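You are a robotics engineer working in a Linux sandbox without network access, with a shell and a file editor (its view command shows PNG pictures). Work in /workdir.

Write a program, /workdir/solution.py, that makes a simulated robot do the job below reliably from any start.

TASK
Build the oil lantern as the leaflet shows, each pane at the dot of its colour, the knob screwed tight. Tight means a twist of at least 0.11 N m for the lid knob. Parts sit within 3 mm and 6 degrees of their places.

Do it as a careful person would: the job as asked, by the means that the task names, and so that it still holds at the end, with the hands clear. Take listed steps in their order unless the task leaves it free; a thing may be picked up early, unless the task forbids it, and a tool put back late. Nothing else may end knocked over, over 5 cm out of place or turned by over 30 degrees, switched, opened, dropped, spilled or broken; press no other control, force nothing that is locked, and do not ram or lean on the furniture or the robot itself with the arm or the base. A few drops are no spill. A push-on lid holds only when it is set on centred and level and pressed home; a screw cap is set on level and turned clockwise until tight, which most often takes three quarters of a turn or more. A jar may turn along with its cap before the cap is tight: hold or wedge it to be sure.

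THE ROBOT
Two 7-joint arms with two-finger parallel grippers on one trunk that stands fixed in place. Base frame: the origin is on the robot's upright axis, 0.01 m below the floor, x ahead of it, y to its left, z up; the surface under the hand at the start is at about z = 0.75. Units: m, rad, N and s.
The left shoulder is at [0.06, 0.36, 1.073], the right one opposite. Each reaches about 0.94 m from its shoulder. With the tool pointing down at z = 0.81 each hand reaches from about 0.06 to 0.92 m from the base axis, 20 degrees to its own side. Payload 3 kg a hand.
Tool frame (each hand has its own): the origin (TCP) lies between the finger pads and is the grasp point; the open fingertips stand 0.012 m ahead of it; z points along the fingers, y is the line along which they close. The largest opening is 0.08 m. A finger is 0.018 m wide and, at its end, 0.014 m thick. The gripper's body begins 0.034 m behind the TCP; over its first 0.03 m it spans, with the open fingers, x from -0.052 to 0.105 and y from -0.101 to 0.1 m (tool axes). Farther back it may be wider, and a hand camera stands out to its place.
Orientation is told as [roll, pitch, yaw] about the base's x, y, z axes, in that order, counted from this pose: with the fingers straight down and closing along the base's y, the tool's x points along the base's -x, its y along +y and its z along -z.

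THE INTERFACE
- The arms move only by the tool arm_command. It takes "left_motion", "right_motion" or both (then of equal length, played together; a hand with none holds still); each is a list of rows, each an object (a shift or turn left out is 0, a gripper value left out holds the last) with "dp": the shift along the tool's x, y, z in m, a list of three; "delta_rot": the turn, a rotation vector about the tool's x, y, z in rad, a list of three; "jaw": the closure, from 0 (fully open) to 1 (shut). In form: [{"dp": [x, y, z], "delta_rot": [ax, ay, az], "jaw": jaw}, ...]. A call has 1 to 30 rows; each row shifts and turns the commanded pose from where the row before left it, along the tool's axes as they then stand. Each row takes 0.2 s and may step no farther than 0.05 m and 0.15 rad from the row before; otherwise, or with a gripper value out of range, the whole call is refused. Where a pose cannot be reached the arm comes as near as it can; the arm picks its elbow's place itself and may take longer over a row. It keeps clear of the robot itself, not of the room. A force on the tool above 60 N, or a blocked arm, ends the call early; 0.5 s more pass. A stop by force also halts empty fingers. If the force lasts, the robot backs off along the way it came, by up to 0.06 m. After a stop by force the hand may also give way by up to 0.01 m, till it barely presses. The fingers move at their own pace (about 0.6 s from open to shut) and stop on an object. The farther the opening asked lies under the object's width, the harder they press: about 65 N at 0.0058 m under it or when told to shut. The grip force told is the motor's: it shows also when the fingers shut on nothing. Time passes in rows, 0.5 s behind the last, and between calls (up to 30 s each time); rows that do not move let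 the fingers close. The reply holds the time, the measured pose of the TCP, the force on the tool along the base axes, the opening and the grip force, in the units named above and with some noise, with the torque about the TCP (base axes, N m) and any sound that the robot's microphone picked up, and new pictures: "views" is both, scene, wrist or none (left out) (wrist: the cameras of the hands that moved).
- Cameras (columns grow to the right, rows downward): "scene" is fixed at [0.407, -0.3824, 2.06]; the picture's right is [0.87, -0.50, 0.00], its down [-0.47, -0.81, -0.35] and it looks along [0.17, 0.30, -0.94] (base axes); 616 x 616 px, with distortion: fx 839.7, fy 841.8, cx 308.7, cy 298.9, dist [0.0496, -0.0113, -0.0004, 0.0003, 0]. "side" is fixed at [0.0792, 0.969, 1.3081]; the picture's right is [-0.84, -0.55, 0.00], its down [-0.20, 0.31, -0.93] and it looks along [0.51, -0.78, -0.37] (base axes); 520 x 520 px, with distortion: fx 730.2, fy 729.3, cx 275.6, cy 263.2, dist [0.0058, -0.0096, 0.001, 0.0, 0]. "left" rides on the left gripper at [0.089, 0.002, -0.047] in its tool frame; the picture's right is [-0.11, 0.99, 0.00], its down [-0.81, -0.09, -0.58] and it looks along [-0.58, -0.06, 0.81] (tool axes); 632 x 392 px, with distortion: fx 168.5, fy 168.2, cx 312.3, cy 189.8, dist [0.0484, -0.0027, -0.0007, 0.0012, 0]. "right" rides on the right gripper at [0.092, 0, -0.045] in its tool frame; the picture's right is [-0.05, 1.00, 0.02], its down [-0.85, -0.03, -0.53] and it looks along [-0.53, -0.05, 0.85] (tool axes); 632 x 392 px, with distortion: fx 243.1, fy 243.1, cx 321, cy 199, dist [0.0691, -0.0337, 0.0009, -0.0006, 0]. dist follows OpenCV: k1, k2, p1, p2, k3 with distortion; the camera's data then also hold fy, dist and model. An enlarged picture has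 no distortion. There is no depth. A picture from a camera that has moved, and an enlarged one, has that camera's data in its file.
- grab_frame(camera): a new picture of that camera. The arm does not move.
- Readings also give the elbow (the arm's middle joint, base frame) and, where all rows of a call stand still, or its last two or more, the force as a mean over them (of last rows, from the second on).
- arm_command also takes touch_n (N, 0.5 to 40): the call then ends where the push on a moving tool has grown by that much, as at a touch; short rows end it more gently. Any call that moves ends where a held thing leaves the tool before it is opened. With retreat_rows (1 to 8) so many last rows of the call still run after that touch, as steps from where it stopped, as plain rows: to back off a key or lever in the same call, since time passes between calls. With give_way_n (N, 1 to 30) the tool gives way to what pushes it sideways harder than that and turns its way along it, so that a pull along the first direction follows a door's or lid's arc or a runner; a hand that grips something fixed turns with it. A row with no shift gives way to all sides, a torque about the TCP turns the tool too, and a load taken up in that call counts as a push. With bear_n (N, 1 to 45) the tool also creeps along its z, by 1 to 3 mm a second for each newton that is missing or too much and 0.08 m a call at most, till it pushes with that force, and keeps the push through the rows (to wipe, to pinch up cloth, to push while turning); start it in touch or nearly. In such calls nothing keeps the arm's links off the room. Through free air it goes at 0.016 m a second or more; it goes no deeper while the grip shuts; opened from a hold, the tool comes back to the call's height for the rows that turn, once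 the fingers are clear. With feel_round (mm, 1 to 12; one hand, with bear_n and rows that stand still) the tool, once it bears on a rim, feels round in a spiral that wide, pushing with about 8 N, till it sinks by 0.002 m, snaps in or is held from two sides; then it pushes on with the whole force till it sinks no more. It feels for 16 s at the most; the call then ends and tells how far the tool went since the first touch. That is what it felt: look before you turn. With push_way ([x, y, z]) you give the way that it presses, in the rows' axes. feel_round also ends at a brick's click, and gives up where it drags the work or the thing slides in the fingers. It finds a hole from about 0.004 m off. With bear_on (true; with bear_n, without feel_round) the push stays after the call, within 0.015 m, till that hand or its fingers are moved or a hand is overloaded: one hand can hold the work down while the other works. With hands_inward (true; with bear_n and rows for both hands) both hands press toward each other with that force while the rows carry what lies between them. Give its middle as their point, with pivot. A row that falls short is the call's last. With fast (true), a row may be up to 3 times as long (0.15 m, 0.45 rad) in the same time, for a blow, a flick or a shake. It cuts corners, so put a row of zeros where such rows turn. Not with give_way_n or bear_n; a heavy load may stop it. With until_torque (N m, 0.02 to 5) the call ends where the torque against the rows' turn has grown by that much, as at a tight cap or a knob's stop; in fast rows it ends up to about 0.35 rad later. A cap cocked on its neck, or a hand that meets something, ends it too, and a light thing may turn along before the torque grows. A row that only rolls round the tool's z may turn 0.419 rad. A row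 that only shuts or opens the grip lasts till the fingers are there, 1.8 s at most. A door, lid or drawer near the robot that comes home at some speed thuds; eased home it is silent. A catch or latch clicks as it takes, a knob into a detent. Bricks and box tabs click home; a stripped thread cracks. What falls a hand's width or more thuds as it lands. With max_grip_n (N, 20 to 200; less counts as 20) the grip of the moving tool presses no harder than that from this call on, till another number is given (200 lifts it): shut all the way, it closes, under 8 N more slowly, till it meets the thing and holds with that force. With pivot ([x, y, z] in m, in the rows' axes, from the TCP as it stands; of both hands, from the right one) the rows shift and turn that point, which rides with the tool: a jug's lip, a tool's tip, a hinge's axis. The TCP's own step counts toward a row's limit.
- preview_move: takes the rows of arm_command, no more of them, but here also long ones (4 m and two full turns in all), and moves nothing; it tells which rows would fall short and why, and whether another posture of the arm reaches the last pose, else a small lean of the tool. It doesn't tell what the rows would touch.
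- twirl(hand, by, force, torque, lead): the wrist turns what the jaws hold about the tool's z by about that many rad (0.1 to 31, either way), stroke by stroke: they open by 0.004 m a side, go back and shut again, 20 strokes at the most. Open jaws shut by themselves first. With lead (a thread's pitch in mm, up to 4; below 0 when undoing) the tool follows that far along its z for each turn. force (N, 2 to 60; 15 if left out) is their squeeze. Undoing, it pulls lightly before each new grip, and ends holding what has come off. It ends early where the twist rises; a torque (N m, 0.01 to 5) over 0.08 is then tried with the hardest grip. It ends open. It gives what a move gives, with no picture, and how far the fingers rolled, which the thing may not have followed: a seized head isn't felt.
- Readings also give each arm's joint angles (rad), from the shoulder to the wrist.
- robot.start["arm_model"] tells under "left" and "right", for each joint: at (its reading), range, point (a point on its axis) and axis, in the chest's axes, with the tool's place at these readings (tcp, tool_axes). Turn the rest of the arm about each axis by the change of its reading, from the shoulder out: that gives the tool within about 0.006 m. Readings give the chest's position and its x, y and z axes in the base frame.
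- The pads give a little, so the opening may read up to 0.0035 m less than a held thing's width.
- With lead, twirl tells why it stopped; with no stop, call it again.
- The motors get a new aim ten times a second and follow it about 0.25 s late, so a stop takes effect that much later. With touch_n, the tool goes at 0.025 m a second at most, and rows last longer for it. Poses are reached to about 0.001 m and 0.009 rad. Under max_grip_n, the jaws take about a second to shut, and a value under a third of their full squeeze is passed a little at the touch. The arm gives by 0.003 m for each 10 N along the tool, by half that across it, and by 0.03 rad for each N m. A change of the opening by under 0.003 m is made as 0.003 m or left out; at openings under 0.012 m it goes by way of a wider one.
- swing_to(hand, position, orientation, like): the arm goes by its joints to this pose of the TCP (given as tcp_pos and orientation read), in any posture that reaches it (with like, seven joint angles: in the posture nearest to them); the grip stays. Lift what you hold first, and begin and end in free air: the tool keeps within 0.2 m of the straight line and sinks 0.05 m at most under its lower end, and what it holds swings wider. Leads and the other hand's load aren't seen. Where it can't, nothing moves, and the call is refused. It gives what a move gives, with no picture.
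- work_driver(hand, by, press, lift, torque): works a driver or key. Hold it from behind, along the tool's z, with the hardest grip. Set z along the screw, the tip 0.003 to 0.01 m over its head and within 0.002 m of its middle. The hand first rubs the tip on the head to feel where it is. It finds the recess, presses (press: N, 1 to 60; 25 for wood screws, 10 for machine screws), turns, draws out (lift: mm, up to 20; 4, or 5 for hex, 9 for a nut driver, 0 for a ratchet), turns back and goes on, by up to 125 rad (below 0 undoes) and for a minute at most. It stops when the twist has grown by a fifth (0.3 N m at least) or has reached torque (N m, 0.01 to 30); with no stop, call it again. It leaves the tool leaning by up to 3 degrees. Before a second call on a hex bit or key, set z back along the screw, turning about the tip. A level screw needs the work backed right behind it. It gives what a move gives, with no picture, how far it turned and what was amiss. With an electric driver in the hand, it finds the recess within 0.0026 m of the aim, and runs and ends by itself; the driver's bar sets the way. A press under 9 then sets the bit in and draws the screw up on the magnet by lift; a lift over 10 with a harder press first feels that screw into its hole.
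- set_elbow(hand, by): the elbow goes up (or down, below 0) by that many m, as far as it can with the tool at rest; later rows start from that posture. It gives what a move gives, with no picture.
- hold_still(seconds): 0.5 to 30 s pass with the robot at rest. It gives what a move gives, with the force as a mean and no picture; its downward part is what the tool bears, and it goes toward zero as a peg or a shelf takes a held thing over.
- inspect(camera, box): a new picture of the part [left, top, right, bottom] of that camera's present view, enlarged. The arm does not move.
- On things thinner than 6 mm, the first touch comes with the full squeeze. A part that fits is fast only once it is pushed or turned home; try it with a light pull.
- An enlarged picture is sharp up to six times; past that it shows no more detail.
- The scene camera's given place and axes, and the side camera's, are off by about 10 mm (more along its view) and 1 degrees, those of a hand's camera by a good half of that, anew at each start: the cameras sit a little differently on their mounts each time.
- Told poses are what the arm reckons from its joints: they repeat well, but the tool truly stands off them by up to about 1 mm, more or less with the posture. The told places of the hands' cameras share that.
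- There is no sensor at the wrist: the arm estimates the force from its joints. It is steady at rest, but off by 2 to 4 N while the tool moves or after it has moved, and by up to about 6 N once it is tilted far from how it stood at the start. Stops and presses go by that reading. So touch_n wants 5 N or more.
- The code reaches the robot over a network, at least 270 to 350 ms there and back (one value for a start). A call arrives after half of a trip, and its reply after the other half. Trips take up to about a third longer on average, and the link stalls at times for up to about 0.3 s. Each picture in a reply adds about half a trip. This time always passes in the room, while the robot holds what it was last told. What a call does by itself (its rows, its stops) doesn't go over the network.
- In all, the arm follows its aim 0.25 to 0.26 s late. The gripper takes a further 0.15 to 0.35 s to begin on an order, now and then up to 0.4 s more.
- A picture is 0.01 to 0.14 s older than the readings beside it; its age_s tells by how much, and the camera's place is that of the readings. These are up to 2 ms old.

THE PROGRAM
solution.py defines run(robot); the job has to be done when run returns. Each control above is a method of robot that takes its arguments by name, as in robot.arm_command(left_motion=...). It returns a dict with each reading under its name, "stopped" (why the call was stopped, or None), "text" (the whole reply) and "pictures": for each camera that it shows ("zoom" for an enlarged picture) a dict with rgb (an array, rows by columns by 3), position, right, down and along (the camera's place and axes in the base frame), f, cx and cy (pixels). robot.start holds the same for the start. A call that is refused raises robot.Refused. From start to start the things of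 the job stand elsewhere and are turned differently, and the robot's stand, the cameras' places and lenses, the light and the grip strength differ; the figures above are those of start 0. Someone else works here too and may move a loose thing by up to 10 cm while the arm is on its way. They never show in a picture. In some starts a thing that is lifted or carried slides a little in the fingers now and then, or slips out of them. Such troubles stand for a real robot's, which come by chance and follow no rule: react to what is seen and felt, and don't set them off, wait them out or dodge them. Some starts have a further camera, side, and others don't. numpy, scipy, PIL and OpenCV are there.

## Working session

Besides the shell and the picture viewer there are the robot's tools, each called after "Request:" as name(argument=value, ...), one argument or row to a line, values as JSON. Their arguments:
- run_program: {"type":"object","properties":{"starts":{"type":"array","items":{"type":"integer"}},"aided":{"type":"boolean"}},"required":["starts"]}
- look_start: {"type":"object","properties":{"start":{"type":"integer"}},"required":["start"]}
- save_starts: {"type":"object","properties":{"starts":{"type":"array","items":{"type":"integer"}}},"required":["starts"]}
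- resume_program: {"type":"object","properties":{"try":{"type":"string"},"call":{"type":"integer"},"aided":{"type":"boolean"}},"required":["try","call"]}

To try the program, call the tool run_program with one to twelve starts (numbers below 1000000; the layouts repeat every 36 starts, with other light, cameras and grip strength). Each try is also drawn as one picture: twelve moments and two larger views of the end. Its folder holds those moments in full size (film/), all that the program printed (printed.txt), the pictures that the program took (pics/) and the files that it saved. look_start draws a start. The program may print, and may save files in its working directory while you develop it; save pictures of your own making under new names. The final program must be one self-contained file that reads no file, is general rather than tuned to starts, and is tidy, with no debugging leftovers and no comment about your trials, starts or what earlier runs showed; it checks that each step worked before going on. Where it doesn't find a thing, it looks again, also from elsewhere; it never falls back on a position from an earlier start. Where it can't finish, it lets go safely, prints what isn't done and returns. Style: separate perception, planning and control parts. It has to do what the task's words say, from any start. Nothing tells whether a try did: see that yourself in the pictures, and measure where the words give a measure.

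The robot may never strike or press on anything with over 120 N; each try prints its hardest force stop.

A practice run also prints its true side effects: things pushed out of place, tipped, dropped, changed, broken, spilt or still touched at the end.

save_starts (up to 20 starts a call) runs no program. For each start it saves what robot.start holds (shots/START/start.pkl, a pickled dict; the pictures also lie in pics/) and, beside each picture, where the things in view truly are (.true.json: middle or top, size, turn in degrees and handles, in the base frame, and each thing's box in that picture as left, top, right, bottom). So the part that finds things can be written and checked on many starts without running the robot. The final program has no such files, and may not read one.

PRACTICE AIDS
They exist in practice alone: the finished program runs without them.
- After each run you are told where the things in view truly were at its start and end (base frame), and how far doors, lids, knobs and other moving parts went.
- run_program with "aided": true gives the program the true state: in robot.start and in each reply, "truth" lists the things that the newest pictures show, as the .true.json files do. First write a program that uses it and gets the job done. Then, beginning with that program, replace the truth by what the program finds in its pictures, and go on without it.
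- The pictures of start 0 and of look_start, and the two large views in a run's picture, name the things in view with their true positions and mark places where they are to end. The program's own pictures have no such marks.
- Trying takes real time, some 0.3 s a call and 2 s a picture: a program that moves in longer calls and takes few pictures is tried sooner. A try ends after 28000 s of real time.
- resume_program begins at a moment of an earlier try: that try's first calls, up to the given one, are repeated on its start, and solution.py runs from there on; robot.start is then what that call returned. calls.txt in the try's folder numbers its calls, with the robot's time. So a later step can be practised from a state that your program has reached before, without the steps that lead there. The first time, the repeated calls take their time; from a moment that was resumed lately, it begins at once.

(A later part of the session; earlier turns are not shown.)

View /workdir/view/a.png

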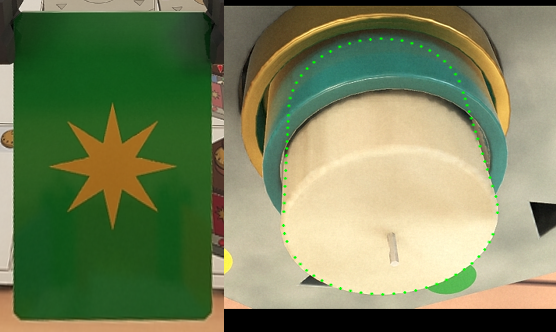

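```bash
cd /workdir && wc -l src/*.py && cat src/00_head.py src/10_geometry.py src/12_shape.py src/14_kit.py
```

```text
   42 src/00_head.py
  178 src/10_geometry.py
  156 src/12_shape.py
  127 src/14_kit.py
   68 src/20_view.py
  171 src/22_fit.py
  208 src/24_camera.py
   97 src/26_world.py
  306 src/30_plan.py
  158 src/40_arm.py
  286 src/50_scout.py
  272 src/60_job.py
 2069 total
"""Builds the oil lantern with two arms.

Geometry    poses, and models of the kit's parts
Perception  finds parts by fitting the models' edges to pictures
Planning    arm kinematics, clearance, choice of grips and ways
Control     moves an arm, grips, feels and presses
Job         the leaflet's steps, each checked before the next
"""
import itertools
from collections import namedtuple
from contextlib import contextmanager, suppress

import cv2
import numpy as np
from scipy import ndimage
from scipy.optimize import least_squares, linear_sum_assignment
from scipy.spatial.transform import Rotation

MM = 0.001
DEG = np.pi / 180
SIXTH = np.pi / 3
EX, EY, UP = np.eye(3)
DOWN = np.diag([-1.0, 1.0, -1.0])
HANDS = {"left": 1, "right": -1}


class Trouble(Exception):
    """Something did not work out; the text tells what."""


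class NoWay(Trouble):
    """No hand gets at a part, or at its place."""


class Lost(Trouble):
    """A part is not where it was believed to be."""

    def __init__(self, part):
        super().__init__(f"the {part.name} is not where it was")
        self.part = part


# ---------------------------------------------------------------------------
# Geometry
# ---------------------------------------------------------------------------

def rot(vector):
    return Rotation.from_rotvec(vector).as_matrix()


def rotvec(matrix):
    return Rotation.from_matrix(matrix).as_rotvec()


def norm(vectors):
    return np.linalg.norm(vectors, axis=-1)


def unit(vectors):
    return vectors / np.maximum(norm(vectors), 1e-12)[..., None]


def heading(angle):
    """Level unit vectors at these angles."""
    return np.stack([np.cos(angle), np.sin(angle), np.zeros_like(angle)], axis=-1)


def bearing(vector):
    return np.arctan2(vector[..., 1], vector[..., 0])


def wrap(angle, period=2 * np.pi):
    return (angle + period / 2) % period - period / 2


def level(vector):
    return vector * (1, 1, 0)


class Pose:
    """A frame: its origin p, and its axes as the columns of R."""

    def __init__(self, p=(0, 0, 0), R=None):
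        self.p = np.array(p, float)
        self.R = np.eye(3) if R is None else np.array(R, float)

    @classmethod
    def upright(cls, p, yaw=0.0):
        return cls(p, rot(UP * yaw))

    def __matmul__(self, other):
        return Pose(self(other.p), self.R @ other.R)

    def __call__(self, points):
        return np.asarray(points) @ self.R.T + self.p

    def local(self, points):
        return (np.asarray(points) - self.p) @ self.R

    def inverse(self):
        return Pose(-self.p @ self.R, self.R.T)

    def shifted(self, by):
        return Pose(self.p + by, self.R)

    def turned(self, vector, about=None):
        about = self.p if about is None else about
        turn = rot(vector)
        return Pose(about + turn @ (self.p - about), turn @ self.R)

    def toward(self, other, share):
        turn = rotvec(self.R.T @ other.R)
        return Pose(self.p + share * (other.p - self.p), self.R @ rot(share * turn))

    def angle_to(self, other):
        return norm(rotvec(self.R.T @ other.R))

    @property
    def yaw(self):
        return bearing(self.R[:, 0])

    @property
    def lean(self):
        return np.arccos(np.clip(self.R[2, 2], -1, 1))


def ring(count, radius, start=0.0):
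    """Points spaced evenly round a circle, as x and y."""
    return radius * heading(start + np.arange(count) * 2 * np.pi / count)[:, :2]


def line_edge(a, b, step):
    """Points along a straight edge, each with the edge's direction."""
    a, b = np.array(a, float), np.array(b, float)
    count = max(1, int(norm(b - a) / step))
    shares = (np.arange(count) + 1.0) / (count + 1)
    return np.hstack([a + shares[:, None] * (b - a), np.tile(unit(b - a), (count, 1))])


def circle_edge(centre, radius, step):
    count = max(8, int(2 * np.pi * radius / step))
    angles = np.arange(count) * 2 * np.pi / count
    return np.hstack([centre + radius * heading(angles), heading(angles + np.pi / 2)])


def loop_edge(corners, step):
    return np.vstack([line_edge(a, b, step) for a, b in zip(corners, np.roll(corners, -1, 0))])


def at_height(outline, z):
    return np.column_stack([outline, np.full(len(outline), z)])


def within(outline, points):
    """Which of the plane points lie inside the polygon."""
    x, y = points[..., 0], points[..., 1]
    inside = np.zeros(x.shape, bool)
    for (x0, y0), (x1, y1) in zip(outline, np.roll(outline, -1, 0)):
        if y0 != y1:
            inside ^= ((y0 > y) != (y1 > y)) & (x < x0 + (y - y0) * (x1 - x0) / (y1 - y0))
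    return inside


class Lathe:
    """A round solid; its profile of (radius, height) runs from the axis back to the axis.

    The corners listed in smooth show only where they form the outline.
    """

    def __init__(self, profile, step, smooth=(), at=(0, 0, 0)):
        self.profile, self.step, self.at = np.array(profile, float), step, np.array(at)
        self.rims = {i: circle_edge(UP * z, r, step) for i, (r, z) in enumerate(profile) if r > 0}
        self.smooth = smooth
        self.points = np.vstack(list(self.rims.values()))[:, :3] + at

    def holds(self, points):
        points = points - self.at
        return within(self.profile, np.stack([norm(points[..., :2]) + 1e-6, points[..., 2]], -1))

    def edges(self, eye):
        eye, edges, slopes = eye - self.at, [], np.diff(self.profile, axis=0)
        for i, rim in self.rims.items():
            if i in self.smooth:
                sight = eye - rim[:, :3]
                outward = (sight * unit(level(rim[:, :3]))).sum(1)
                before, after = (dz * outward - dr * sight[:, 2] for dr, dz in slopes[i - 1:i + 1])
                rim = rim[before * after < 0]
            edges.append(rim)
        for (r, z), (dr, dz) in zip(self.profile, slopes):
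            cosine = (r + dr * (eye[2] - z) / max(dz, 1e-6)) / max(norm(eye[:2]), 1e-6)
            if dz > self.step and abs(cosine) < 1:
                for way in heading(bearing(eye) + np.array([-1, 1]) * np.arccos(cosine)):
                    foot = way * r + UP * z
                    edges.append(line_edge(foot, foot + way * dr + UP * dz, self.step))
        return np.vstack(edges) + np.r_[self.at, 0, 0, 0]


class Prism:
    """A polygon in the first two axes of order, drawn out from low to high along the third."""

    def __init__(self, outline, low, high, step, side_step=None, order=(0, 1, 2)):
        self.outline, self.low, self.high = np.array(outline, float), low, high
        self.order = list(order)
        foot, top = at_height(self.outline, low), at_height(self.outline, high)
        lines = [loop_edge(foot, step), loop_edge(top, step)]
        lines += [line_edge(a, b, side_step or step) for a, b in zip(foot, top)]
        back = np.argsort(order)
        self.lines = np.vstack(lines)[:, np.r_[back, back + 3]]
        self.points = np.vstack([self.lines[:, :3], foot[:, back], top[:, back]])

    def holds(self, points):
        points = points[..., self.order]
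        inside = (points[..., 2] > self.low) & (points[..., 2] < self.high)
        inside[inside] = within(self.outline, points[inside])
        return inside

    def edges(self, eye):
        return self.lines


class Shape:
    """A model in mm, with its origin on its axis.

    marks are edges drawn on it; turns tells how often it looks the same in a turn (0: always);
    sure is the share of its edges that a picture has to show for it to count as seen.
    """

    def __init__(self, solids, marks=(), turns=0, sure=0.45):
        self.solids, self.marks, self.turns, self.sure = solids, list(marks), turns, sure
        rims = np.vstack([solid.points for solid in solids])
        self.low, self.high = rims.min(0), rims.max(0)
        self.radius = norm(rims[:, :2]).max()
        self.round = all(isinstance(solid, Lathe) for solid in solids)
        x, y, z = [np.arange(b - 0.1, a, -step) for a, b, step in zip(self.low, self.high, (7, 7, 2))]
        grid = np.stack(np.meshgrid(x, y, z), -1).reshape(-1, len(z), 3)
        solid = self.holds(grid)
        tops = grid[np.arange(len(grid)), solid.argmax(1)][solid.any(1)]
        self.cloud = np.unique(np.vstack([rims, tops]).round(1), axis=0)

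    def holds(self, points):
        return np.any([solid.holds(points) for solid in self.solids], axis=0)

    def edges(self, eye):
        return np.vstack([solid.edges(eye) for solid in self.solids] + self.marks)

    def hides(self, points, eye):
        ways = unit(eye - points) + 1e-9
        bounds = (np.array([self.low, self.high])[:, None] - points) / ways
        near, far = np.maximum(bounds.min(0).max(1), 0.6), bounds.max(0).min(1)
        hidden = (far > near) & (near < norm(eye - points))
        if hidden.any():
            steps = near[hidden, None] + (far - near)[hidden, None] * np.linspace(0, 1, 20) ** 2
            along = points[hidden, None] + ways[hidden, None] * steps[..., None]
            hidden[hidden] = self.holds(along).any(1)
        return hidden


class Part:
    """A thing in the room, loose or in a seat; scale is the length of one unit of its shape.

    rolled tells that its turn about its own axis is not known.
    """

    rolled = False

    def __init__(self, name, shape, pose=None, scale=MM, seat=None):
        self.name, self.shape, self.pose, self.scale, self.seat = name, shape, pose, scale, seat

    def at(self, pose):
        return Part(self.name, self.shape, pose, self.scale, self.seat)

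    @property
    def root(self):
        """The lowest of the things that carry this one."""
        return self.seat.holder.root if self.seat else self

    @property
    def lies(self):
        return self.pose.lean > 8 * DEG

    @property
    def turns(self):
        """How often the part looks the same in a turn about the upright."""
        return 1 if self.lies else self.shape.turns

    @property
    def radius(self):
        return norm(level(self.cloud - self.middle)).max()

    @property
    def extent(self):
        """How far the part reaches from its middle."""
        return np.hypot(self.shape.radius, (self.shape.high - self.shape.low)[2] / 2) * self.scale

    def point(self, local):
        return self.pose(np.asarray(local) * self.scale)

    def frame(self, local, yaw=0.0):
        return self.pose @ Pose.upright(np.asarray(local) * self.scale, yaw)

    @property
    def cloud(self):
        return self.point(self.shape.cloud)

    @property
    def middle(self):
        return self.point((self.shape.low + self.shape.high) / 2)

    @property
    def floor(self):
        return self.cloud[:, 2].min()

    def resting(self, place, turn):
        """The part, turned so, with its middle over the place and its lowest point at its height."""
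        part = self.at(Pose(R=turn))
        return self.at(Pose(place - level(part.middle) - UP * part.floor, turn))

    def clashes(self, others):
        """Whether much of the part lies inside other things."""
        core = (self.cloud + self.middle) / 2
        return any(other.shape.holds(other.pose.local(core) / other.scale).mean() > 0.15
                   for other in others if norm(other.middle - self.middle) < other.extent + self.extent)

    def leanings(self):
        """The part as it is, and leaning as its seat allows."""
        play = self.seat.play if self.seat else 0
        return [self.at(self.pose @ Pose(R=rot(EX * share * play)))
                for share in ((0, 1, -1, 0.5, -0.5) if play else (0,))]

    def hides(self, points, eye):
        local = self.pose.local
        return self.shape.hides(local(points) / self.scale, local(eye) / self.scale)

    def edges(self, eye, others=()):
        """The points and directions of the edges that can be seen from the eye."""
        edges = self.shape.edges(self.pose.local(eye) / self.scale)
        points, tangents = self.point(edges[:, :3]), edges[:, 3:] @ self.pose.R.T
        sight = unit(self.middle - eye)
        for part in (self, *others):
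            if norm(np.cross(part.middle - eye, sight)) < part.extent + self.extent:
                seen = ~part.hides(points, eye)
                points, tangents = points[seen], tangents[seen]
        return points, tangents


def symmetries(turns, fineness=1):
    count = turns or 24 * fineness
    return [Pose(R=rot(UP * 2 * np.pi * k / count)) for k in range(count)]


class Seat:
    """A place for a part in a holder, which it enters from above by depth; lengths in mm.

    turns tells in how many ways round the part fits in (0: any), play how far it may lean in it.
    """

    def __init__(self, holder, place, depth, yaw=0.0, turns=0, play=0.0):
        self.holder, self.place, self.depth = holder, place, depth
        self.yaw, self.turns, self.play = yaw, turns, play

    @classmethod
    def on_table(cls, part):
        return cls(Part("table", None, part.pose), 0 * UP, 0, turns=2 if part.shape is PANE else 0)

    @property
    def pose(self):
        return self.holder.frame(self.place, self.yaw)

    def nearest(self, pose):
        """Of the poses in which a part sits squarely in the seat, the one nearest to this."""
        return min((self.pose @ turn for turn in symmetries(self.turns, fineness=6)), key=pose.angle_to)

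    def holds(self, pose):
        """Whether a part in this pose sits right."""
        return (norm(pose.p - self.pose.p) < 2.6 * MM + 0.06 * self.play
                and pose.angle_to(self.nearest(pose)) < 5 * DEG + self.play)
def oblong(half_x, half_y):
    return np.array([(1, 1), (-1, 1), (-1, -1), (1, -1)]) * (half_x, half_y)


def moved_edge(edge, pose):
    return np.hstack([pose(edge[:, :3]), edge[:, 3:] @ pose.R.T])


def post_outline():
    lobe = np.vstack([[(8.95, -1.9), (3.8, -1.9), (3.8, 1.9), (8.95, 1.9)], ring(12, 9.15, 45 * DEG)[:2]])
    return np.vstack([lobe @ rot(UP * 2 * SIXTH * k)[:2, :2].T for k in range(3)])


# The kit in mm. Its true size differs from this by a common factor, which is measured.
BASE_TOP, RECESS_FLOOR, POST_HEIGHT, TENON, PANE_HEIGHT = 16.4, 12.0, 80.0, 12.5, 77.0
SOCKETS = at_height(ring(6, 57.85), BASE_TOP)
DOTS = at_height(ring(6, 63.05, SIXTH / 2), BASE_TOP)
RACKED_POSTS = np.array([(x, y, 19.7) for x in (-46.85, 0, 46.85) for y in (-24.35, 24.35)])
RACKED_PANES = np.array([(0, 33.45 * (k - 2.5), 4.6) for k in range(6)])
HUES = {"red": 0, "orange": 27, "yellow": 54, "green": 125, "blue": 225, "purple": 280}

BASE = Shape(
    [Prism(ring(6, 83.8), 0, BASE_TOP, 6)],
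    [circle_edge(UP * BASE_TOP, 27.0, 4)] + [circle_edge(dot, 6.83, 3) for dot in DOTS]
    + [loop_edge(socket + at_height(ring(3, -7.8, bearing(socket)), 0), 3) for socket in SOCKETS],
    turns=6)
DISH = Shape([Lathe([(0, 0), (25.4, 0), (26.03, 0.65), (26.03, 14.9), (23.17, 14.9), (22.64, 3.7),
                     (0, 3.7)], 2.5, smooth=(1, 2))])
CUP = Shape([Lathe([(0, 0), (21, 0), (22.03, 1), (22.03, 22.5), (19, 22.5), (18.4, 3.8), (0, 3.8)],
                   2.5, smooth=(1, 2))])
CANDLE = Shape([Lathe([(0, 0), (16.9, 0), (17.96, 1.1), (17.96, 30.3), (17.34, 31.8), (15.8, 32.4),
                       (0, 32.4)], 2, smooth=(1, 2, 3, 4, 5))])
POST = Shape(
    [Prism(post_outline(), 0, POST_HEIGHT, 1.2, 7), Prism(ring(3, -6.7), -TENON, 0, 1.2),
     Lathe([(0, 80), (2.78, 80), (2.78, 88.5), (1, 92.4), (0, 92.4)], 1.2, smooth=(2,))],
    turns=3, sure=0.33)
ROD = Shape([Lathe([(0, 0), (9.15, 0), (9.15, 80), (2.78, 80), (2.78, 88.5), (1, 92.4), (0, 92.4)],
                   2.5, smooth=(4,))])
PANE = Shape(
    [Prism([(-22.85, 0), (22.85, 0), (24.65, 1.8), (24.65, 75.2), (22.85, 77), (-22.85, 77),
            (-24.65, 75.2), (-24.65, 1.8)], -1.4, 1.4, 2.5, 0.7, order=(0, 2, 1))],
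    turns=2)
CROWN = Shape(
    [Prism(ring(6, 70.9), 0, 10, 5)],
    [circle_edge(UP * 10, 24.6, 3)]
    + [circle_edge(level(socket) + UP * 10, 3.5, 2) for socket in SOCKETS],
    turns=6)
BOWL = Shape([Lathe([(0, 0), (23.3, 0), (23.3, 10.5), (27.06, 10.5), (27.06, 21.7), (21.7, 21.7),
                     (21.7, 3.4), (0, 3.4)], 3)])
LID = Shape(
    [Lathe([(0, 0), (20.7, 0), (20.7, 5.8), (26.07, 5.8), (26.07, 14.9), (19.6, 20.6), (10, 24.2),
            (1.8, 25.2), (1.8, 31.8), (0, 31.8)], 2, smooth=(5, 6))],
    [moved_edge(circle_edge(0, 1.93, 2),
                Pose(R=rot(UP * k * SIXTH / 2)) @ Pose((23.14, 0, 18), rot(EY * 41.5 * DEG)))
     for k in range(12)],
    turns=12)
KNOB = Shape([Lathe([(0, 0), (7.3, 0), (7.3, 3.5), (11.55, 5.6), (11.55, 15.5), (9, 17.3), (0, 18.3)],
                    1.2, smooth=(3, 4, 5))])
POST_RACK = Shape(
    [Prism(oblong(67.9, 44.4), 0, 19.8, 7)], [circle_edge(place, 6.9, 3) for place in RACKED_POSTS],
    turns=2, sure=0.3)
PANE_RACK = Shape(
    [Prism(oblong(31.5, 100.5), 0, 23.4, 6)],
    [line_edge((-31.5, y + side, 23.4), (31.5, y + side, 23.4), 8)
     for y in RACKED_PANES[:, 1] for side in (-2.3, 2.3)],
    turns=2, sure=0.35)
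CARD = Pose(R=rot(-EY * 61 * DEG))
LEAFLET = Shape(
    [Prism([(0, 0), (225, 0), CARD(EX * 305)[::2]], -208, 208, 10, order=(0, 2, 1))], turns=1)
FINGER = Shape([Prism([(-0.5, 13), (15, 13), (15, -8), (27, -22), (27, -40), (-0.5, -40)],
                      -10, 10, 10, order=(1, 2, 0))])

# What a rack holds: the shape, where and how it sits, and its outline as seen from afar.
Stock = namedtuple("Stock", "shape places depth turns play outlines")
STOCKS = {
    POST_RACK: Stock(POST, RACKED_POSTS, TENON, 0, 0, [
        Lathe([(0, 0), (9.2, 0), (9.2, POST_HEIGHT), (0, POST_HEIGHT)], 4, (2,), place)
        for place in RACKED_POSTS]),
    PANE_RACK: Stock(PANE, RACKED_PANES, 19, 2, 5 * DEG, [
        Prism(oblong(24.65, 1.4) + place[:2], 23.4, place[2] + PANE_HEIGHT, 4, 6)
        for place in RACKED_PANES]),
}

# The plain ways in which a loose part rests, and others in which it may lean on something.
TIPPED = [rot(EX * lean * DEG) for lean in range(0, 181, 15)]
UPRIGHT, FLAT, OVERTURNED = TIPPED[::6]
STANCES = {
    **{shape: ([UPRIGHT, FLAT, OVERTURNED], TIPPED) for shape in (DISH, CUP, CANDLE, BOWL, LID, KNOB)},
    **{shape: ([UPRIGHT], []) for shape in (BASE, POST_RACK, PANE_RACK)},
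    CROWN: ([UPRIGHT], [rot(EX * lean * DEG) for lean in (8, 16, 24, 32, 40)]),
    POST: ([FLAT], TIPPED[1:6]),
    PANE: ([FLAT], TIPPED[1:6] + [turn @ rot(EY * np.pi / 2) for turn in TIPPED[1:6]]),
}

# Ways to grip a part: the width between the pads, the height of the fingertips, the play of the open
# jaws and the shift from the axis (mm); the hand's yaws (degrees); the force; a cost;
# and whether the fingers are on the very edges that go into a seat.
Pinch = namedtuple("Pinch", "width tips play aside yaws force cost edgewise",
                   defaults=(14, (0, 0), (0,), 40, 0, False))
BOTH_WAYS = (0, 180)
OFF_CENTRE = dict(aside=(16, 0), yaws=BOTH_WAYS, cost=6, edgewise=True)
KNOB_PINCH = Pinch(22.8, 3, force=60)
PINCHES = {
    DISH: [Pinch(52.1, 6.4), Pinch(51, 3, **OFF_CENTRE)],
    CUP: [Pinch(43.9, 14), Pinch(43, 9, **OFF_CENTRE)],
    CANDLE: [Pinch(35.7, 22)],
    POST: [Pinch(18.4, tips, play=10, yaws=BOTH_WAYS, force=60, cost=cost)
           for tips, cost in ((55, 0), (65, 1.5))],
    PANE: [Pinch(2.8, 58), Pinch(2.8, 66, cost=1.5),
           Pinch(49.3, 64, yaws=(90,), cost=2, edgewise=True)],
    CROWN: [Pinch(37.6, 1.5, play=13, aside=(0, 43), yaws=BOTH_WAYS, force=60)],
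    BOWL: [Pinch(54.1, 13), Pinch(53, 9, **OFF_CENTRE)],
    LID: [Pinch(52.1, 7.6), Pinch(51, 3, **OFF_CENTRE)],
    KNOB: [KNOB_PINCH],
}

# The same for parts that have fallen over; here the heights are those of the pads' middle.
ALL_ROUND = tuple(range(0, 360, 30))
FALLEN_PINCHES = {
    **{shape: [PINCHES[shape][0]._replace(tips=height, yaws=ALL_ROUND)]
       for shape, height in ((DISH, 11), (CUP, 15), (CANDLE, 20), (BOWL, 16), (LID, 11), (KNOB, 12))},
    POST: [Pinch(18.2, height, play=10, yaws=ALL_ROUND, force=60) for height in (62, 46, 30, 14)],
    PANE: [Pinch(49.3, height, play=10, yaws=(90, 270), edgewise=True) for height in (66, 52, 38, 24, 11)]
    + [Pinch(2.8, height, play=10, aside=(x, 0), yaws=BOTH_WAYS)
       for x, height in ((0, 67), (15, 67), (-15, 67), (15, 50), (-15, 50))],
    CROWN: [PINCHES[CROWN][0]._replace(tips=9, aside=(0, y), yaws=ALL_ROUND[::2]) for y in (43, -43)],
}
```

```bash
cd /workdir && cat src/20_view.py src/22_fit.py src/24_camera.py src/26_world.py
```

```text
# ---------------------------------------------------------------------------
# Perception
# ---------------------------------------------------------------------------

def camera_pose(picture):
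    axes = np.column_stack([picture["right"], picture["down"], picture["along"]])
    return Pose(picture["position"], rot(rotvec(axes)))


class View:
    """A picture, with the best known pose of its camera, its white and the fingers in it."""

    def __init__(self, picture, pose, white=(1, 1, 1), fingers=()):
        self.picture, self.pose, self.white, self.fingers = picture, pose, white, fingers
        self.rgb = np.asarray(picture["rgb"])
        self.size = np.array(self.rgb.shape[1::-1])
        self.focal = np.array([picture["f"], picture.get("fy", picture["f"])])
        self.middle = np.array([picture["cx"], picture["cy"]])
        self.dist = np.array(picture.get("dist", np.zeros(5)), float)
        self.kept = {}

    def project(self, points):
        local = self.pose.local(points)
        flat = local[..., :2] / np.maximum(local[..., 2:], 1e-3)
        if self.dist.any():
            k1, k2, p1, p2, k3 = self.dist
            x, y = flat[..., 0], flat[..., 1]
            r2 = np.minimum(x * x + y * y, 2.5)
            gain = 1 + r2 * (k1 + r2 * (k2 + r2 * k3))
            flat = np.stack([x * gain + 2 * p1 * x * y + p2 * (r2 + 2 * x * x),
                             y * gain + p1 * (r2 + 2 * y * y) + 2 * p2 * x * y], -1)
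        return flat * self.focal + self.middle

    def rays(self, pixels):
        flat = (np.array(pixels, float).reshape(-1, 1, 2) - self.middle) / self.focal
        flat = cv2.undistortPoints(flat, np.eye(3), self.dist)[:, 0]
        return unit(at_height(flat, 1.0) @ self.pose.R.T)

    def on_level(self, pixels, z):
        rays = self.rays(pixels)
        return self.pose.p + rays * (z - self.pose.p[2]) / rays[:, 2:]

    def shows(self, points, margin=3):
        pixels = self.project(points)
        return np.all((pixels > margin) & (pixels < self.size - 1 - margin), axis=-1)

    def pixel_size(self, point):
        """How much of the world one pixel spans at this point."""
        return max(self.pose.local(point)[2], 0.03) / self.focal[0]

    def sample(self, image, points):
        pixels = self.project(points).astype(np.float32)
        grid = pixels.reshape(-1, pixels.shape[-2], 2)
        values = cv2.remap(image, grid, None, cv2.INTER_LINEAR, borderMode=cv2.BORDER_REPLICATE)
        return values.reshape(pixels.shape[:-1] + image.shape[2:])

    def colours(self, points):
        return self.sample(self.rgb, points) / self.white

    def tones(self, blur):
        """The picture's logarithm, smoothed: edges count alike in light and shade."""
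        key = ("tones", round(max(blur, 0.7), 1))
        if key not in self.kept:
            tones = np.log(self.rgb.astype(np.float32) + 40)
            self.kept[key] = cv2.GaussianBlur(tones, (0, 0), key[1])


def seen_edges(view, part, others=()):
    points, tangents = part.edges(view.pose.p, (*view.fingers, *others))
    shown = view.shows(points, 5)
    return points[shown], tangents[shown]


def edge_offsets(view, points, tangents, reach):
    """The way across each model edge, and how far that way the picture has one (else nan)."""
    across = unit(np.cross(tangents, points - view.pose.p))
    pixel = view.pixel_size(points.mean(0))
    reach = max(reach, 3 * pixel)
    step = max(pixel / 2, reach / 40)
    spots = np.arange(-reach, reach + step / 2, step)
    lines = points[:, None] + across[:, None] * spots[:, None]
    tones = view.tones(1.6 * step / pixel)
    profiles = np.mean([view.sample(tones, lines + tangents[:, None] * step * k)
                        for k in (-4, -2, 0, 2, 4)], axis=0)
    slopes = norm(profiles[:, 2:] - profiles[:, :-2])
    before, here, after = slopes[:, :-2], slopes[:, 1:-1], slopes[:, 2:]
    peaks = (here >= before) & (here > after) & (here > 0.025)
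    merit = peaks * np.sqrt(here) * np.exp(-(spots[2:-2] / reach) ** 2)
    best = np.arange(len(points)), merit.argmax(1)
    bend = np.minimum(before[best] - 2 * here[best] + after[best], -1e-9)
    offsets = spots[2:-2][best[1]] + step * (before[best] - after[best]) / (2 * bend)
    return across, np.where(peaks.any(1), offsets, np.nan)


def freedom(shift, turn=(0, 0, 0), axes=np.eye(3)):
    """How far a pose may be off: mm along, and degrees about, each of the axes."""
    return np.kron(np.eye(2), axes) * np.r_[np.multiply(shift, MM), np.multiply(turn, DEG)]


def fit(views, part, free, others=(), pivot=None, reach=2 * MM):
    """The pose near the part's in which its edges best meet those of the pictures."""
    pivot = part.middle if pivot is None else pivot
    state, pose = np.zeros(6), part.pose
    for span in np.geomspace(reach, 0.5 * MM, 5):
        slopes, offsets, floors = [np.zeros((0, 6))], [[]], [[]]
        for view in views:
            points, tangents = seen_edges(view, part.at(pose), others)
            if len(points):
                across, offset = edge_offsets(view, points, tangents, span)
                found = np.isfinite(offset)
                levers = np.cross(points - pivot - (free @ state)[:3], across)
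                slopes.append(np.hstack([across, levers])[found] @ free)
                offsets.append(offset[found])
                floors.append(np.full(found.sum(), 0.15 * MM + view.pixel_size(pivot) / 2))
        slopes, offsets, floors = map(np.concatenate, (slopes, offsets, floors))
        change = np.zeros(6)
        for spread in np.geomspace(span / 2, span / 6, 6):
            misses = (offsets - slopes @ change) / np.maximum(spread, floors)
            weighted = slopes.T / (4 * floors * (1 + misses ** 2)) ** 2
            change = np.linalg.solve(weighted @ slopes + np.eye(6), weighted @ offsets - state)
        state += change
        twist = free @ state
        pose = part.pose.turned(twist[3:], pivot).shifted(twist[:3])
    return pose


def grain(tones, softness):
    """Per pixel, the way in which the picture's edges run, as a vector of the doubled angle."""
    gx, gy = (cv2.Sobel(tones, cv2.CV_32F, *way, scale=1 / 8) for way in ((1, 0), (0, 1)))
    xx, yy, xy = (cv2.transform(g, np.ones((1, 3))) for g in (gx * gx, gy * gy, gx * gy))
    return np.dstack([yy - xx, -2 * xy]) / (xx + yy + softness ** 2)[..., None]


def doubled(ways):
    return heading(2 * bearing(ways))[..., :2]


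def support(view, part, others=(), way=None):
    """The share of the part's edges that the picture shows, in their places and directions.

    With a way, the edges count as far as they tell of a shift along it.
    """
    points, tangents = seen_edges(view, part, others)
    if len(points) < 12:
        return 0.0
    slack = 0.3 * MM + 0.6 * view.pixel_size(part.middle)
    across, offsets = edge_offsets(view, points, tangents, 1.5 * slack)
    offsets = np.nan_to_num(offsets, nan=5 * slack)
    points = points + across * offsets[:, None]
    if "grain" not in view.kept:
        view.kept["grain"] = grain(view.tones(1.2), 0.006)
    ways = doubled(view.project(points + tangents * MM) - view.project(points))
    agreement = (view.sample(view.kept["grain"], points) * ways).sum(1)
    shown = np.maximum(agreement, 0) ** 2 * np.exp(-(offsets / slack) ** 4)
    if way is not None:
        return np.average(shown, weights=abs(across @ way) + 1e-3)
    return shown.sum() / max(len(points), 0.2 * len(part.edges(view.pose.p)[0]))


def likeness(view, part, poses, half, cell, others):
    """For each pose, a map of how well the picture shows the part when it is shifted by so many cells."""
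    eye, middle = view.pose.p, part.middle
    spacing = 2 * (eye[2] - middle[2]) / half.max()
    scores, figures = np.zeros((len(poses), *(2 * half[::-1] + 1))), []
    for pose in poses:
        # Each edge is carried along its line of sight onto the nearest of a few level planes.
        points, tangents = part.at(pose).edges(eye, others)
        if not len(points):
            return scores
        planes = np.round((points[:, 2] - middle[2]) / spacing)
        drop = (middle[2] + planes * spacing - eye[2])[:, None]
        here, ahead = (eye + (p - eye) * drop / (p - eye)[:, 2:]
                       for p in (points, points + tangents * MM))
        weights = np.minimum(norm(ahead - here) / MM, 1)
        figures.append((planes, np.round((here - middle)[:, :2] / cell).astype(int),
                        doubled(ahead - here) * (weights / weights.sum())[:, None]))
    rim = max(np.abs(cells).max() for _, cells, _ in figures)
    x, y = np.meshgrid(*[np.arange(-2 * n, 2 * n + 1) * cell / 2 for n in half + rim])
    tones, maps = view.tones(0.25 * cell / view.pixel_size(middle)), {}
    for plane in np.unique(np.concatenate([planes for planes, _, _ in figures])):
        grid = middle + np.dstack([x, y, np.full(x.shape, plane * spacing)])
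        ways = grain(view.sample(tones, grid), 0.025) * view.shows(grid)[..., None]
        ways = cv2.GaussianBlur(ways, (0, 0), 1.0)[::2, ::2]
        maps[plane] = ways - cv2.blur(ways, (15, 15))
    for k, (planes, cells, ways) in enumerate(figures):
        for plane in np.unique(planes):
            kernel, chosen = np.zeros((2 * rim + 1, 2 * rim + 1, 2), np.float32), planes == plane
            np.add.at(kernel, (cells[chosen, 1] + rim, cells[chosen, 0] + rim), ways[chosen])
            scores[k] += cv2.matchTemplate(maps[plane], kernel, cv2.TM_CCORR)
    return scores


def spot(views, part, yaws, half, cell, count=1, others=()):
    """The likeliest poses, as (score, pose), of a part shifted level by up to half and turned."""
    half, found = np.ceil(np.ones(2) * half / cell).astype(int), []
    poses = [part.pose.turned(UP * yaw, part.middle) for yaw in yaws]
    maps = np.mean([likeness(view, part, poses, half, cell, others) for view in views], axis=0)
    for pose, scores in zip(poses, maps):
        for _ in range(count):
            _, score, _, place = cv2.minMaxLoc(scores)
            found.append((score, pose.shifted(np.r_[(place - half) * cell, 0])))
            cv2.circle(scores, place, 6, -1, -1)
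    return distinct(found, 6 * cell)[:count]


def best(finds):
    return max(finds, key=lambda find: find[0])


def distinct(finds, apart):
    """Finds as (score, pose, ...), best first, without those that lie near a better one."""
    kept = []
    for find in sorted(finds, key=lambda find: -find[0]):
        if all(norm(level(find[1].p - other[1].p)) > apart for other in kept):
            kept.append(find)
    return kept


def yaws_of(part, cell):
    """Turns that cover all of a part's looks, about two cells apart at its rim."""
    if not part.turns:
        return [0.0]
    period = 2 * np.pi / part.turns
    count = int(period * part.radius / cell / 2) + 1
    return wrap(np.arange(count) * period / count, period)


def chroma(colours):
    """Hue and saturation as a vector."""
    red, green, blue = np.moveaxis(colours, -1, 0)
    opposed = np.stack([red - (green + blue) / 2, (green - blue) * np.sin(SIXTH)], -1)
    return opposed / (colours.max(-1, keepdims=True) + 10)


def name_colours(colours):
    """Gives each of six colours one of the six names."""
    misses = wrap(bearing(chroma(colours))[:, None] - np.array(list(HUES.values())) * DEG)
    return [list(HUES)[k] for k in linear_sum_assignment(misses ** 2)[1]]

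class Camera:
    """One of the robot's cameras; fix tells how it truly sits against its told pose."""

    def __init__(self, robot, name, arm=None):
        self.robot, self.name, self.arm = robot, name, arm
        self.first = robot.start["pictures"][name]
        self.mount, self.shots = self.carrier.inverse() @ camera_pose(self.first), 1
        self.fix, self.white = Pose(), np.ones(3)

    @property
    def carrier(self):
        return self.arm.pose if self.arm else Pose()

    @property
    def outlook(self):
        """The present view, for its geometry alone."""
        return View(self.first, self.carrier @ self.mount @ self.fix)

    def view(self, picture):
        told, fingers = camera_pose(picture), []
        if self.arm:
            self.shots += 1
            self.mount = self.mount.toward(self.carrier.inverse() @ told, 1 / self.shots)
            self.arm.pose = told @ self.mount.inverse()
            pad = Pose(EY * self.arm.width / 2)
            fingers = [Part("finger", FINGER, self.arm.pose @ Pose(R=rot(UP * turn)) @ pad)
                       for turn in (0, np.pi)]
        return View(picture, told @ self.fix, self.white, fingers)

    def frame(self):
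        return self.view(self.robot.grab_frame(camera=self.name)["pictures"][self.name])

    def zoom(self, part, margin):
        """An enlarged picture of the part and what lies within the margin round it."""
        outlook = self.outlook
        pixels, rim = outlook.project(part.cloud), margin / outlook.pixel_size(part.middle)
        low = np.clip(pixels.min(0) - rim, 0, outlook.size - 30)
        high = np.clip(pixels.max(0) + rim, low + 30, outlook.size)
        lack = np.maximum(outlook.size / 6 - (high - low), 0) / 2
        box = np.r_[np.maximum(low - lack, 0), np.minimum(high + lack, outlook.size)]
        reply = self.robot.inspect(camera=self.name, box=box.astype(int).tolist())
        return self.view(reply["pictures"]["zoom"])


class Gauge:
    """Works out the base's size and pose, and how the cameras sit, from sights of the base."""

    BASE_SPREAD = np.array([50 * MM, 50 * MM, 8 * MM, 5 * DEG, 0.06 * MM])
    CAMERA_SPREAD = np.repeat([8 * MM, DEG, 0.6 * MM], 3)

    def __init__(self, base):
        self.guess, self.sights, self.cameras = base.at(base.pose), [], []

    def add(self, camera, view, seen):
        """Takes in the base as it appears in one more view; gives the best estimate so far."""
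        self.sights.append((camera, camera_pose(view.picture), view.pose.local(seen.point(DOTS))))
        if camera not in self.cameras:
            self.cameras.append(camera)
        grey = np.median(view.colours(seen.point(at_height(ring(24, 40), BASE_TOP))), axis=0)
        camera.white = view.white * grey / grey.mean()
        state = np.zeros(5 + 9 * len(self.cameras))
        state = least_squares(self.misses, state, method="lm").x
        base, fixes = self.unpack(least_squares(self.misses, state, loss="soft_l1", f_scale=2).x)
        for camera, (_, fix) in fixes.items():
            camera.fix = fix
        return base

    def unpack(self, state):
        """The base, and for each camera the shift of what carries it and its fix."""
        change = state[:5] * self.BASE_SPREAD
        base = self.guess.at(self.guess.pose.turned(UP * change[3]).shifted(change[:3]))
        base.scale += change[4]
        changes = state[5:].reshape(-1, 9) * self.CAMERA_SPREAD
        return base, {camera: (Pose(change[6:]), Pose(change[:3], rot(change[3:6])))
                      for camera, change in zip(self.cameras, changes)}

    def misses(self, state):
        base, fixes = self.unpack(state)
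        misses = [state]
        for camera, told, dots in self.sights:
            shift, fix = fixes[camera]
            expected = unit((shift @ told @ fix).local(base.point(DOTS))) * norm(dots)[:, None]
            misses.append((expected - dots).ravel() / (0.15 * MM))
        return np.concatenate(misses)


def find_leaflet(view, table):
    """The leaflet's pose, by the bare paper between its columns of drawings and by its edges."""
    up, along = np.meshgrid((38, 135, 220), np.linspace(-198, 198, 9))
    spots = CARD(np.dstack([up, along, 0 * up]).reshape(-1, 3)) * MM
    paper = np.repeat(np.arange(9) % 2 == 0, 3)
    x, y = np.meshgrid(np.arange(0.6, 1.15, 0.01), np.arange(-0.5, 0.5, 0.01))
    feet = np.dstack([x, y, np.full(x.shape, table)]).reshape(-1, 1, 3)
    pale = view.tones(5 * MM / view.pixel_size(feet.mean((0, 1)))).min(2)
    finds = []
    for yaw in np.arange(-45, 46, 3) * DEG:
        points = feet + spots @ rot(UP * yaw).T
        values, shown = view.sample(pale, points), view.shows(points)
        steps = (values[:, 3:] - values[:, :-3]) * np.where(paper[3:], 1, -1)
        scores = (np.tanh(steps / 0.3) * shown[:, 3:] * shown[:, :-3]).mean(1)
        finds.append((scores.max(), Pose.upright(feet[scores.argmax(), 0], yaw)))
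    leaflet = Part("leaflet", LEAFLET, best(finds)[1])
    return spot([view], leaflet, np.arange(-5, 6) * DEG, 18 * MM, 3 * MM)[0][1]


def find_clutter(view, table, known):
    """Places on the table at which the picture shows something other than the known parts."""
    x, y = np.meshgrid(np.arange(0.25, 1.05, 2.5 * MM), np.arange(-0.75, 0.75, 2.5 * MM))
    grid = np.dstack([x, y, np.full(x.shape, table)])
    near, far = (np.log(cv2.medianBlur(view.sample(view.rgb, grid), size) + 20.0) for size in (5, 41))
    light = (near - far).mean(2)
    odd = (norm(near - far - light[..., None]) > 0.08) | (light > 0.2) | (light < -0.6)
    bare = np.ones(view.rgb.shape[:2], np.uint8)
    for part in known:
        swollen = part.cloud + 15 * MM * unit(part.cloud - part.middle)
        cv2.fillConvexPoly(bare, cv2.convexHull(view.project(swollen).astype(np.int32)), 0)
    for finger in view.fingers:
        bare[int(view.project(finger.cloud)[:, 1].min()):] = 0
    steep = unit(view.pose.p - grid)[..., 2] > 0.68
    odd = cv2.morphologyEx(view.sample(bare, grid) * (odd & steep & view.shows(grid)),
                           cv2.MORPH_OPEN, np.ones((3, 3)))
    return grid[::3, ::3][odd[::3, ::3] > 0]


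def recognise(view, part, others, half=0.0, turn=0.0):
    """The best fit, as (support, pose), of a part that may be shifted by half and turned by turn."""
    cell = max(view.pixel_size(part.middle), part.radius / 35, half / 25)
    yaws = [yaw for yaw in yaws_of(part, cell) if abs(yaw) <= turn]
    lean = 1.0 if part.seat else 0.1
    free, finds = freedom((2, 2, 0.7), (lean, lean, 4 if part.turns else 0)), []
    for start in part.leanings():
        places = spot([view], start, yaws, half, cell, 2, (*view.fingers, *others)) if half else []
        for _, pose in [(0, start.pose)] + places:
            pose = fit([view], part.at(pose), free, others, reach=max(1.2 * cell, 1.5 * MM))
            finds.append((support(view, part.at(pose), others), pose))
        if best(finds)[0] > 0.75:
            break
    return best(finds)


def recognise_from_sides(views, part, others):
    """The best fit to several views, as (support, pose), of a part that may lean or lie raised."""
    free = freedom((4, 4, 5), (8, 8, 5)) * (0.3 if part.seat else 1)
    for reach in (3 * MM, 1.5 * MM) if part.seat else (5 * MM, 2 * MM):
        part = part.at(fit(views, part, free, others, reach=reach))
    nudged = (fit([view], part, freedom((1, 1, 1)), others, reach=1.5 * MM) for view in views)
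    scores = sorted(support(view, part.at(pose), others) for view, pose in zip(views, nudged))
    return np.mean(scores[-2:] if part.seat else scores), part.pose


def search(views, starts, others, half):
    """Fits, as (support, pose), at the likeliest places for a loose part near any of the starts."""
    places = []
    for start in starts:
        cell = np.clip(start.extent / 20, 1.2 * MM, 2.5 * MM)
        places += [(score, start.at(pose))
                   for score, pose in spot(views, start, yaws_of(start, 1.3 * cell), half, cell, 4)]
    places = [place for _, place in sorted(places, key=lambda find: -find[0]) if not place.clashes(others)]
    return [recognise_from_sides(views, place, others) for place in places[:12]]


def settled(part, table):
    """The part's pose, made exact where it shows the part resting flat, or on the table."""
    up = part.pose.R[2]
    sides = [unit(level(up))] if part.shape.round else [EY, -EY]
    face = max([UP, -UP, *sides], key=up.dot)
    if norm(face - up) < 4 * DEG:
        part = part.at(part.pose.turned(np.cross(part.pose.R @ face, UP), part.middle))
    return part.pose.shifted(UP * (table - part.floor) * (part.floor < table + 4 * MM))


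def recognise_held(view, part, tool, others):
    """The best fit, as (support, pose), of a part that may have slid or swung between the pads."""
    def judged(pose):
        return np.mean([support(view, part.at(pose), others, way) for way in (None, ahead)]), pose

    def fitted(start, free, handicap):
        score, pose = judged(fit([view], part.at(start), free, others, tool.p))
        return score - handicap, pose

    _, across, ahead = tool.R.T
    firm = freedom((0.7, 0.5, 0.7), (0.7, 0.7, 1.5), tool.R)
    loose = freedom((3, 0.5, 3), (0.7, 4, 1.5), tool.R)
    finds = [fitted(part.pose, firm, 0), fitted(part.pose, loose, 0.05)]
    overlap = 12 * MM - tool.local(part.cloud)[:, 2].min()
    slid = [finds[0][1].shifted(ahead * slide) for slide in np.arange(-3 * MM, overlap, MM)]
    slid.sort(key=lambda pose: -support(view, part.at(pose), others, ahead))
    finds += [fitted(pose, firm, 0.04) for pose in slid[:3]]
    if best(finds)[0] < 0.45:
        for slide, swing in itertools.product(np.arange(0, overlap, 4 * MM), range(-12, 13, 3)):
            start = part.pose.shifted(ahead * slide).turned(across * swing * DEG, tool.p)
            finds.append(fitted(start, loose, 0.15))
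    return best(finds)


def tint(view, part, others=()):
    """The colour of what can be seen of a part."""
    points = part.middle + (part.cloud - part.middle) * np.array([0.4, 0.7, 0.9])[:, None, None]
    points = points.reshape(-1, 3)
    for other in (*view.fingers, *others):
        seen = ~other.hides(points, view.pose.p)
        points = points[seen] if seen.any() else points
    return np.median(view.colours(points), axis=0)


def dot_colours(view, base):
    return np.median(view.colours(base.point(DOTS[:, None] + at_height(ring(8, 3.5), 0))), axis=1)

class World:
    """What is known of the room: the table's height, the kit's parts and their seats.

    clutter holds places of other things, mishaps the tool poses at which something went wrong.
    """

    def __init__(self):
        self.table = 0.74
        self.base, self.crown = Part("base", BASE), Part("crown", CROWN)
        self.dish, self.cup, self.candle = Part("dish", DISH), Part("cup", CUP), Part("candle", CANDLE)
        self.bowl, self.lid, self.knob = Part("bowl", BOWL), Part("lid", LID), Part("knob", KNOB)
        self.post_rack, self.pane_rack = Part("post rack", POST_RACK), Part("pane rack", PANE_RACK)
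        self.leaflet = Part("leaflet", LEAFLET)
        self.slots = {rack: [Seat(rack, place, stock.depth, 0, stock.turns, stock.play)
                             for place in stock.places]
                      for rack, stock in zip((self.post_rack, self.pane_rack), STOCKS.values())}
        self.posts = [Part("post", POST, seat=slot) for slot in self.slots[self.post_rack]]
        self.panes = [Part("pane", PANE, seat=slot) for slot in self.slots[self.pane_rack]]
        self.missing = [self.base, self.crown, self.post_rack, self.pane_rack, self.lid, self.cup,
                        self.bowl, self.dish, self.candle, self.knob]
        self.kit = self.missing + self.posts + self.panes
        self.dots, self.clutter, self.mishaps = None, np.zeros((0, 3)), []
        self.resize(1.04 * MM)

    def resize(self, scale):
        for part in self.kit:
            part.scale = scale
            if part.root in self.missing:
                part.pose = part.seat.pose if part.seat else Pose()

    def others(self, *parts):
        """All that has been found, but for these parts."""
        return [part for part in (*self.kit, self.leaflet)
                if part.pose and part.root not in self.missing and part not in parts]

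    def behind_leaflet(self, points):
        """Whether these places lie under the leaflet, or behind the wall that it stands at."""
        back, aside, _ = np.moveaxis(self.leaflet.pose.local(points), -1, 0)
        return back > np.where(abs(aside) < LEAFLET.high[1] * MM, 0, LEAFLET.high[0] * MM)

    def tops_near(self, part):
        """The heights on which the part may come to rest, if it falls about where it is."""
        tops = [self.table]
        for other in self.others(part, self.leaflet, *self.posts, *self.panes):
            top = other.cloud[:, 2].max()
            if norm(level(other.middle - part.middle)) < other.radius + 60 * MM:
                if abs(top - np.array(tops)).min() > 8 * MM:
                    tops.append(top)
        return tops

    def slots_for(self, part):
        return [slot for rack, slots in self.slots.items() for slot in slots
                if STOCKS[rack.shape].shape is part.shape]

    def load(self, holder):
        return [part for part in self.kit if part.seat and part.seat.holder is holder]

    def free(self, seats):
        return [seat for seat in seats if all(part.seat is not seat for part in self.kit)]

    def move(self, part, pose):
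        """Notes a part's new pose; what it carries goes along."""
        for other in self.load(part):
            self.move(other, pose @ part.pose.inverse() @ other.pose)
        part.pose = Pose(pose.p, rot(rotvec(pose.R)))

    def found(self, part, pose, seat=None):
        self.move(part, pose)
        part.seat, part.rolled = seat, part.shape is POST and not seat
        self.missing = [other for other in self.missing if other is not part]

    @contextmanager
    def supposing(self, moves):
        """For a while, has the parts at the seats given with them."""
        before = {part: part.pose for part, _ in moves}
        for part, seat in moves:
            part.pose = seat.pose
        try:
            yield
        finally:
            for part, pose in before.items():
                part.pose = pose

    def looks(self, part):
        """The model to look for, a rack with what it holds, and the parts that may hide it."""
        model = part.at(part.pose)
        if part.rolled:
            model.shape = ROD
        if part not in self.slots:
            return model, self.others(part)
        empty = self.free(self.slots[part])
        filled = [outline for outline, slot in zip(STOCKS[part.shape].outlines, self.slots[part])
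                  if slot not in empty]
        model.shape = Shape(part.shape.solids + filled, part.shape.marks, 2, part.shape.sure)
        return model, self.others(part, *self.load(part))
```

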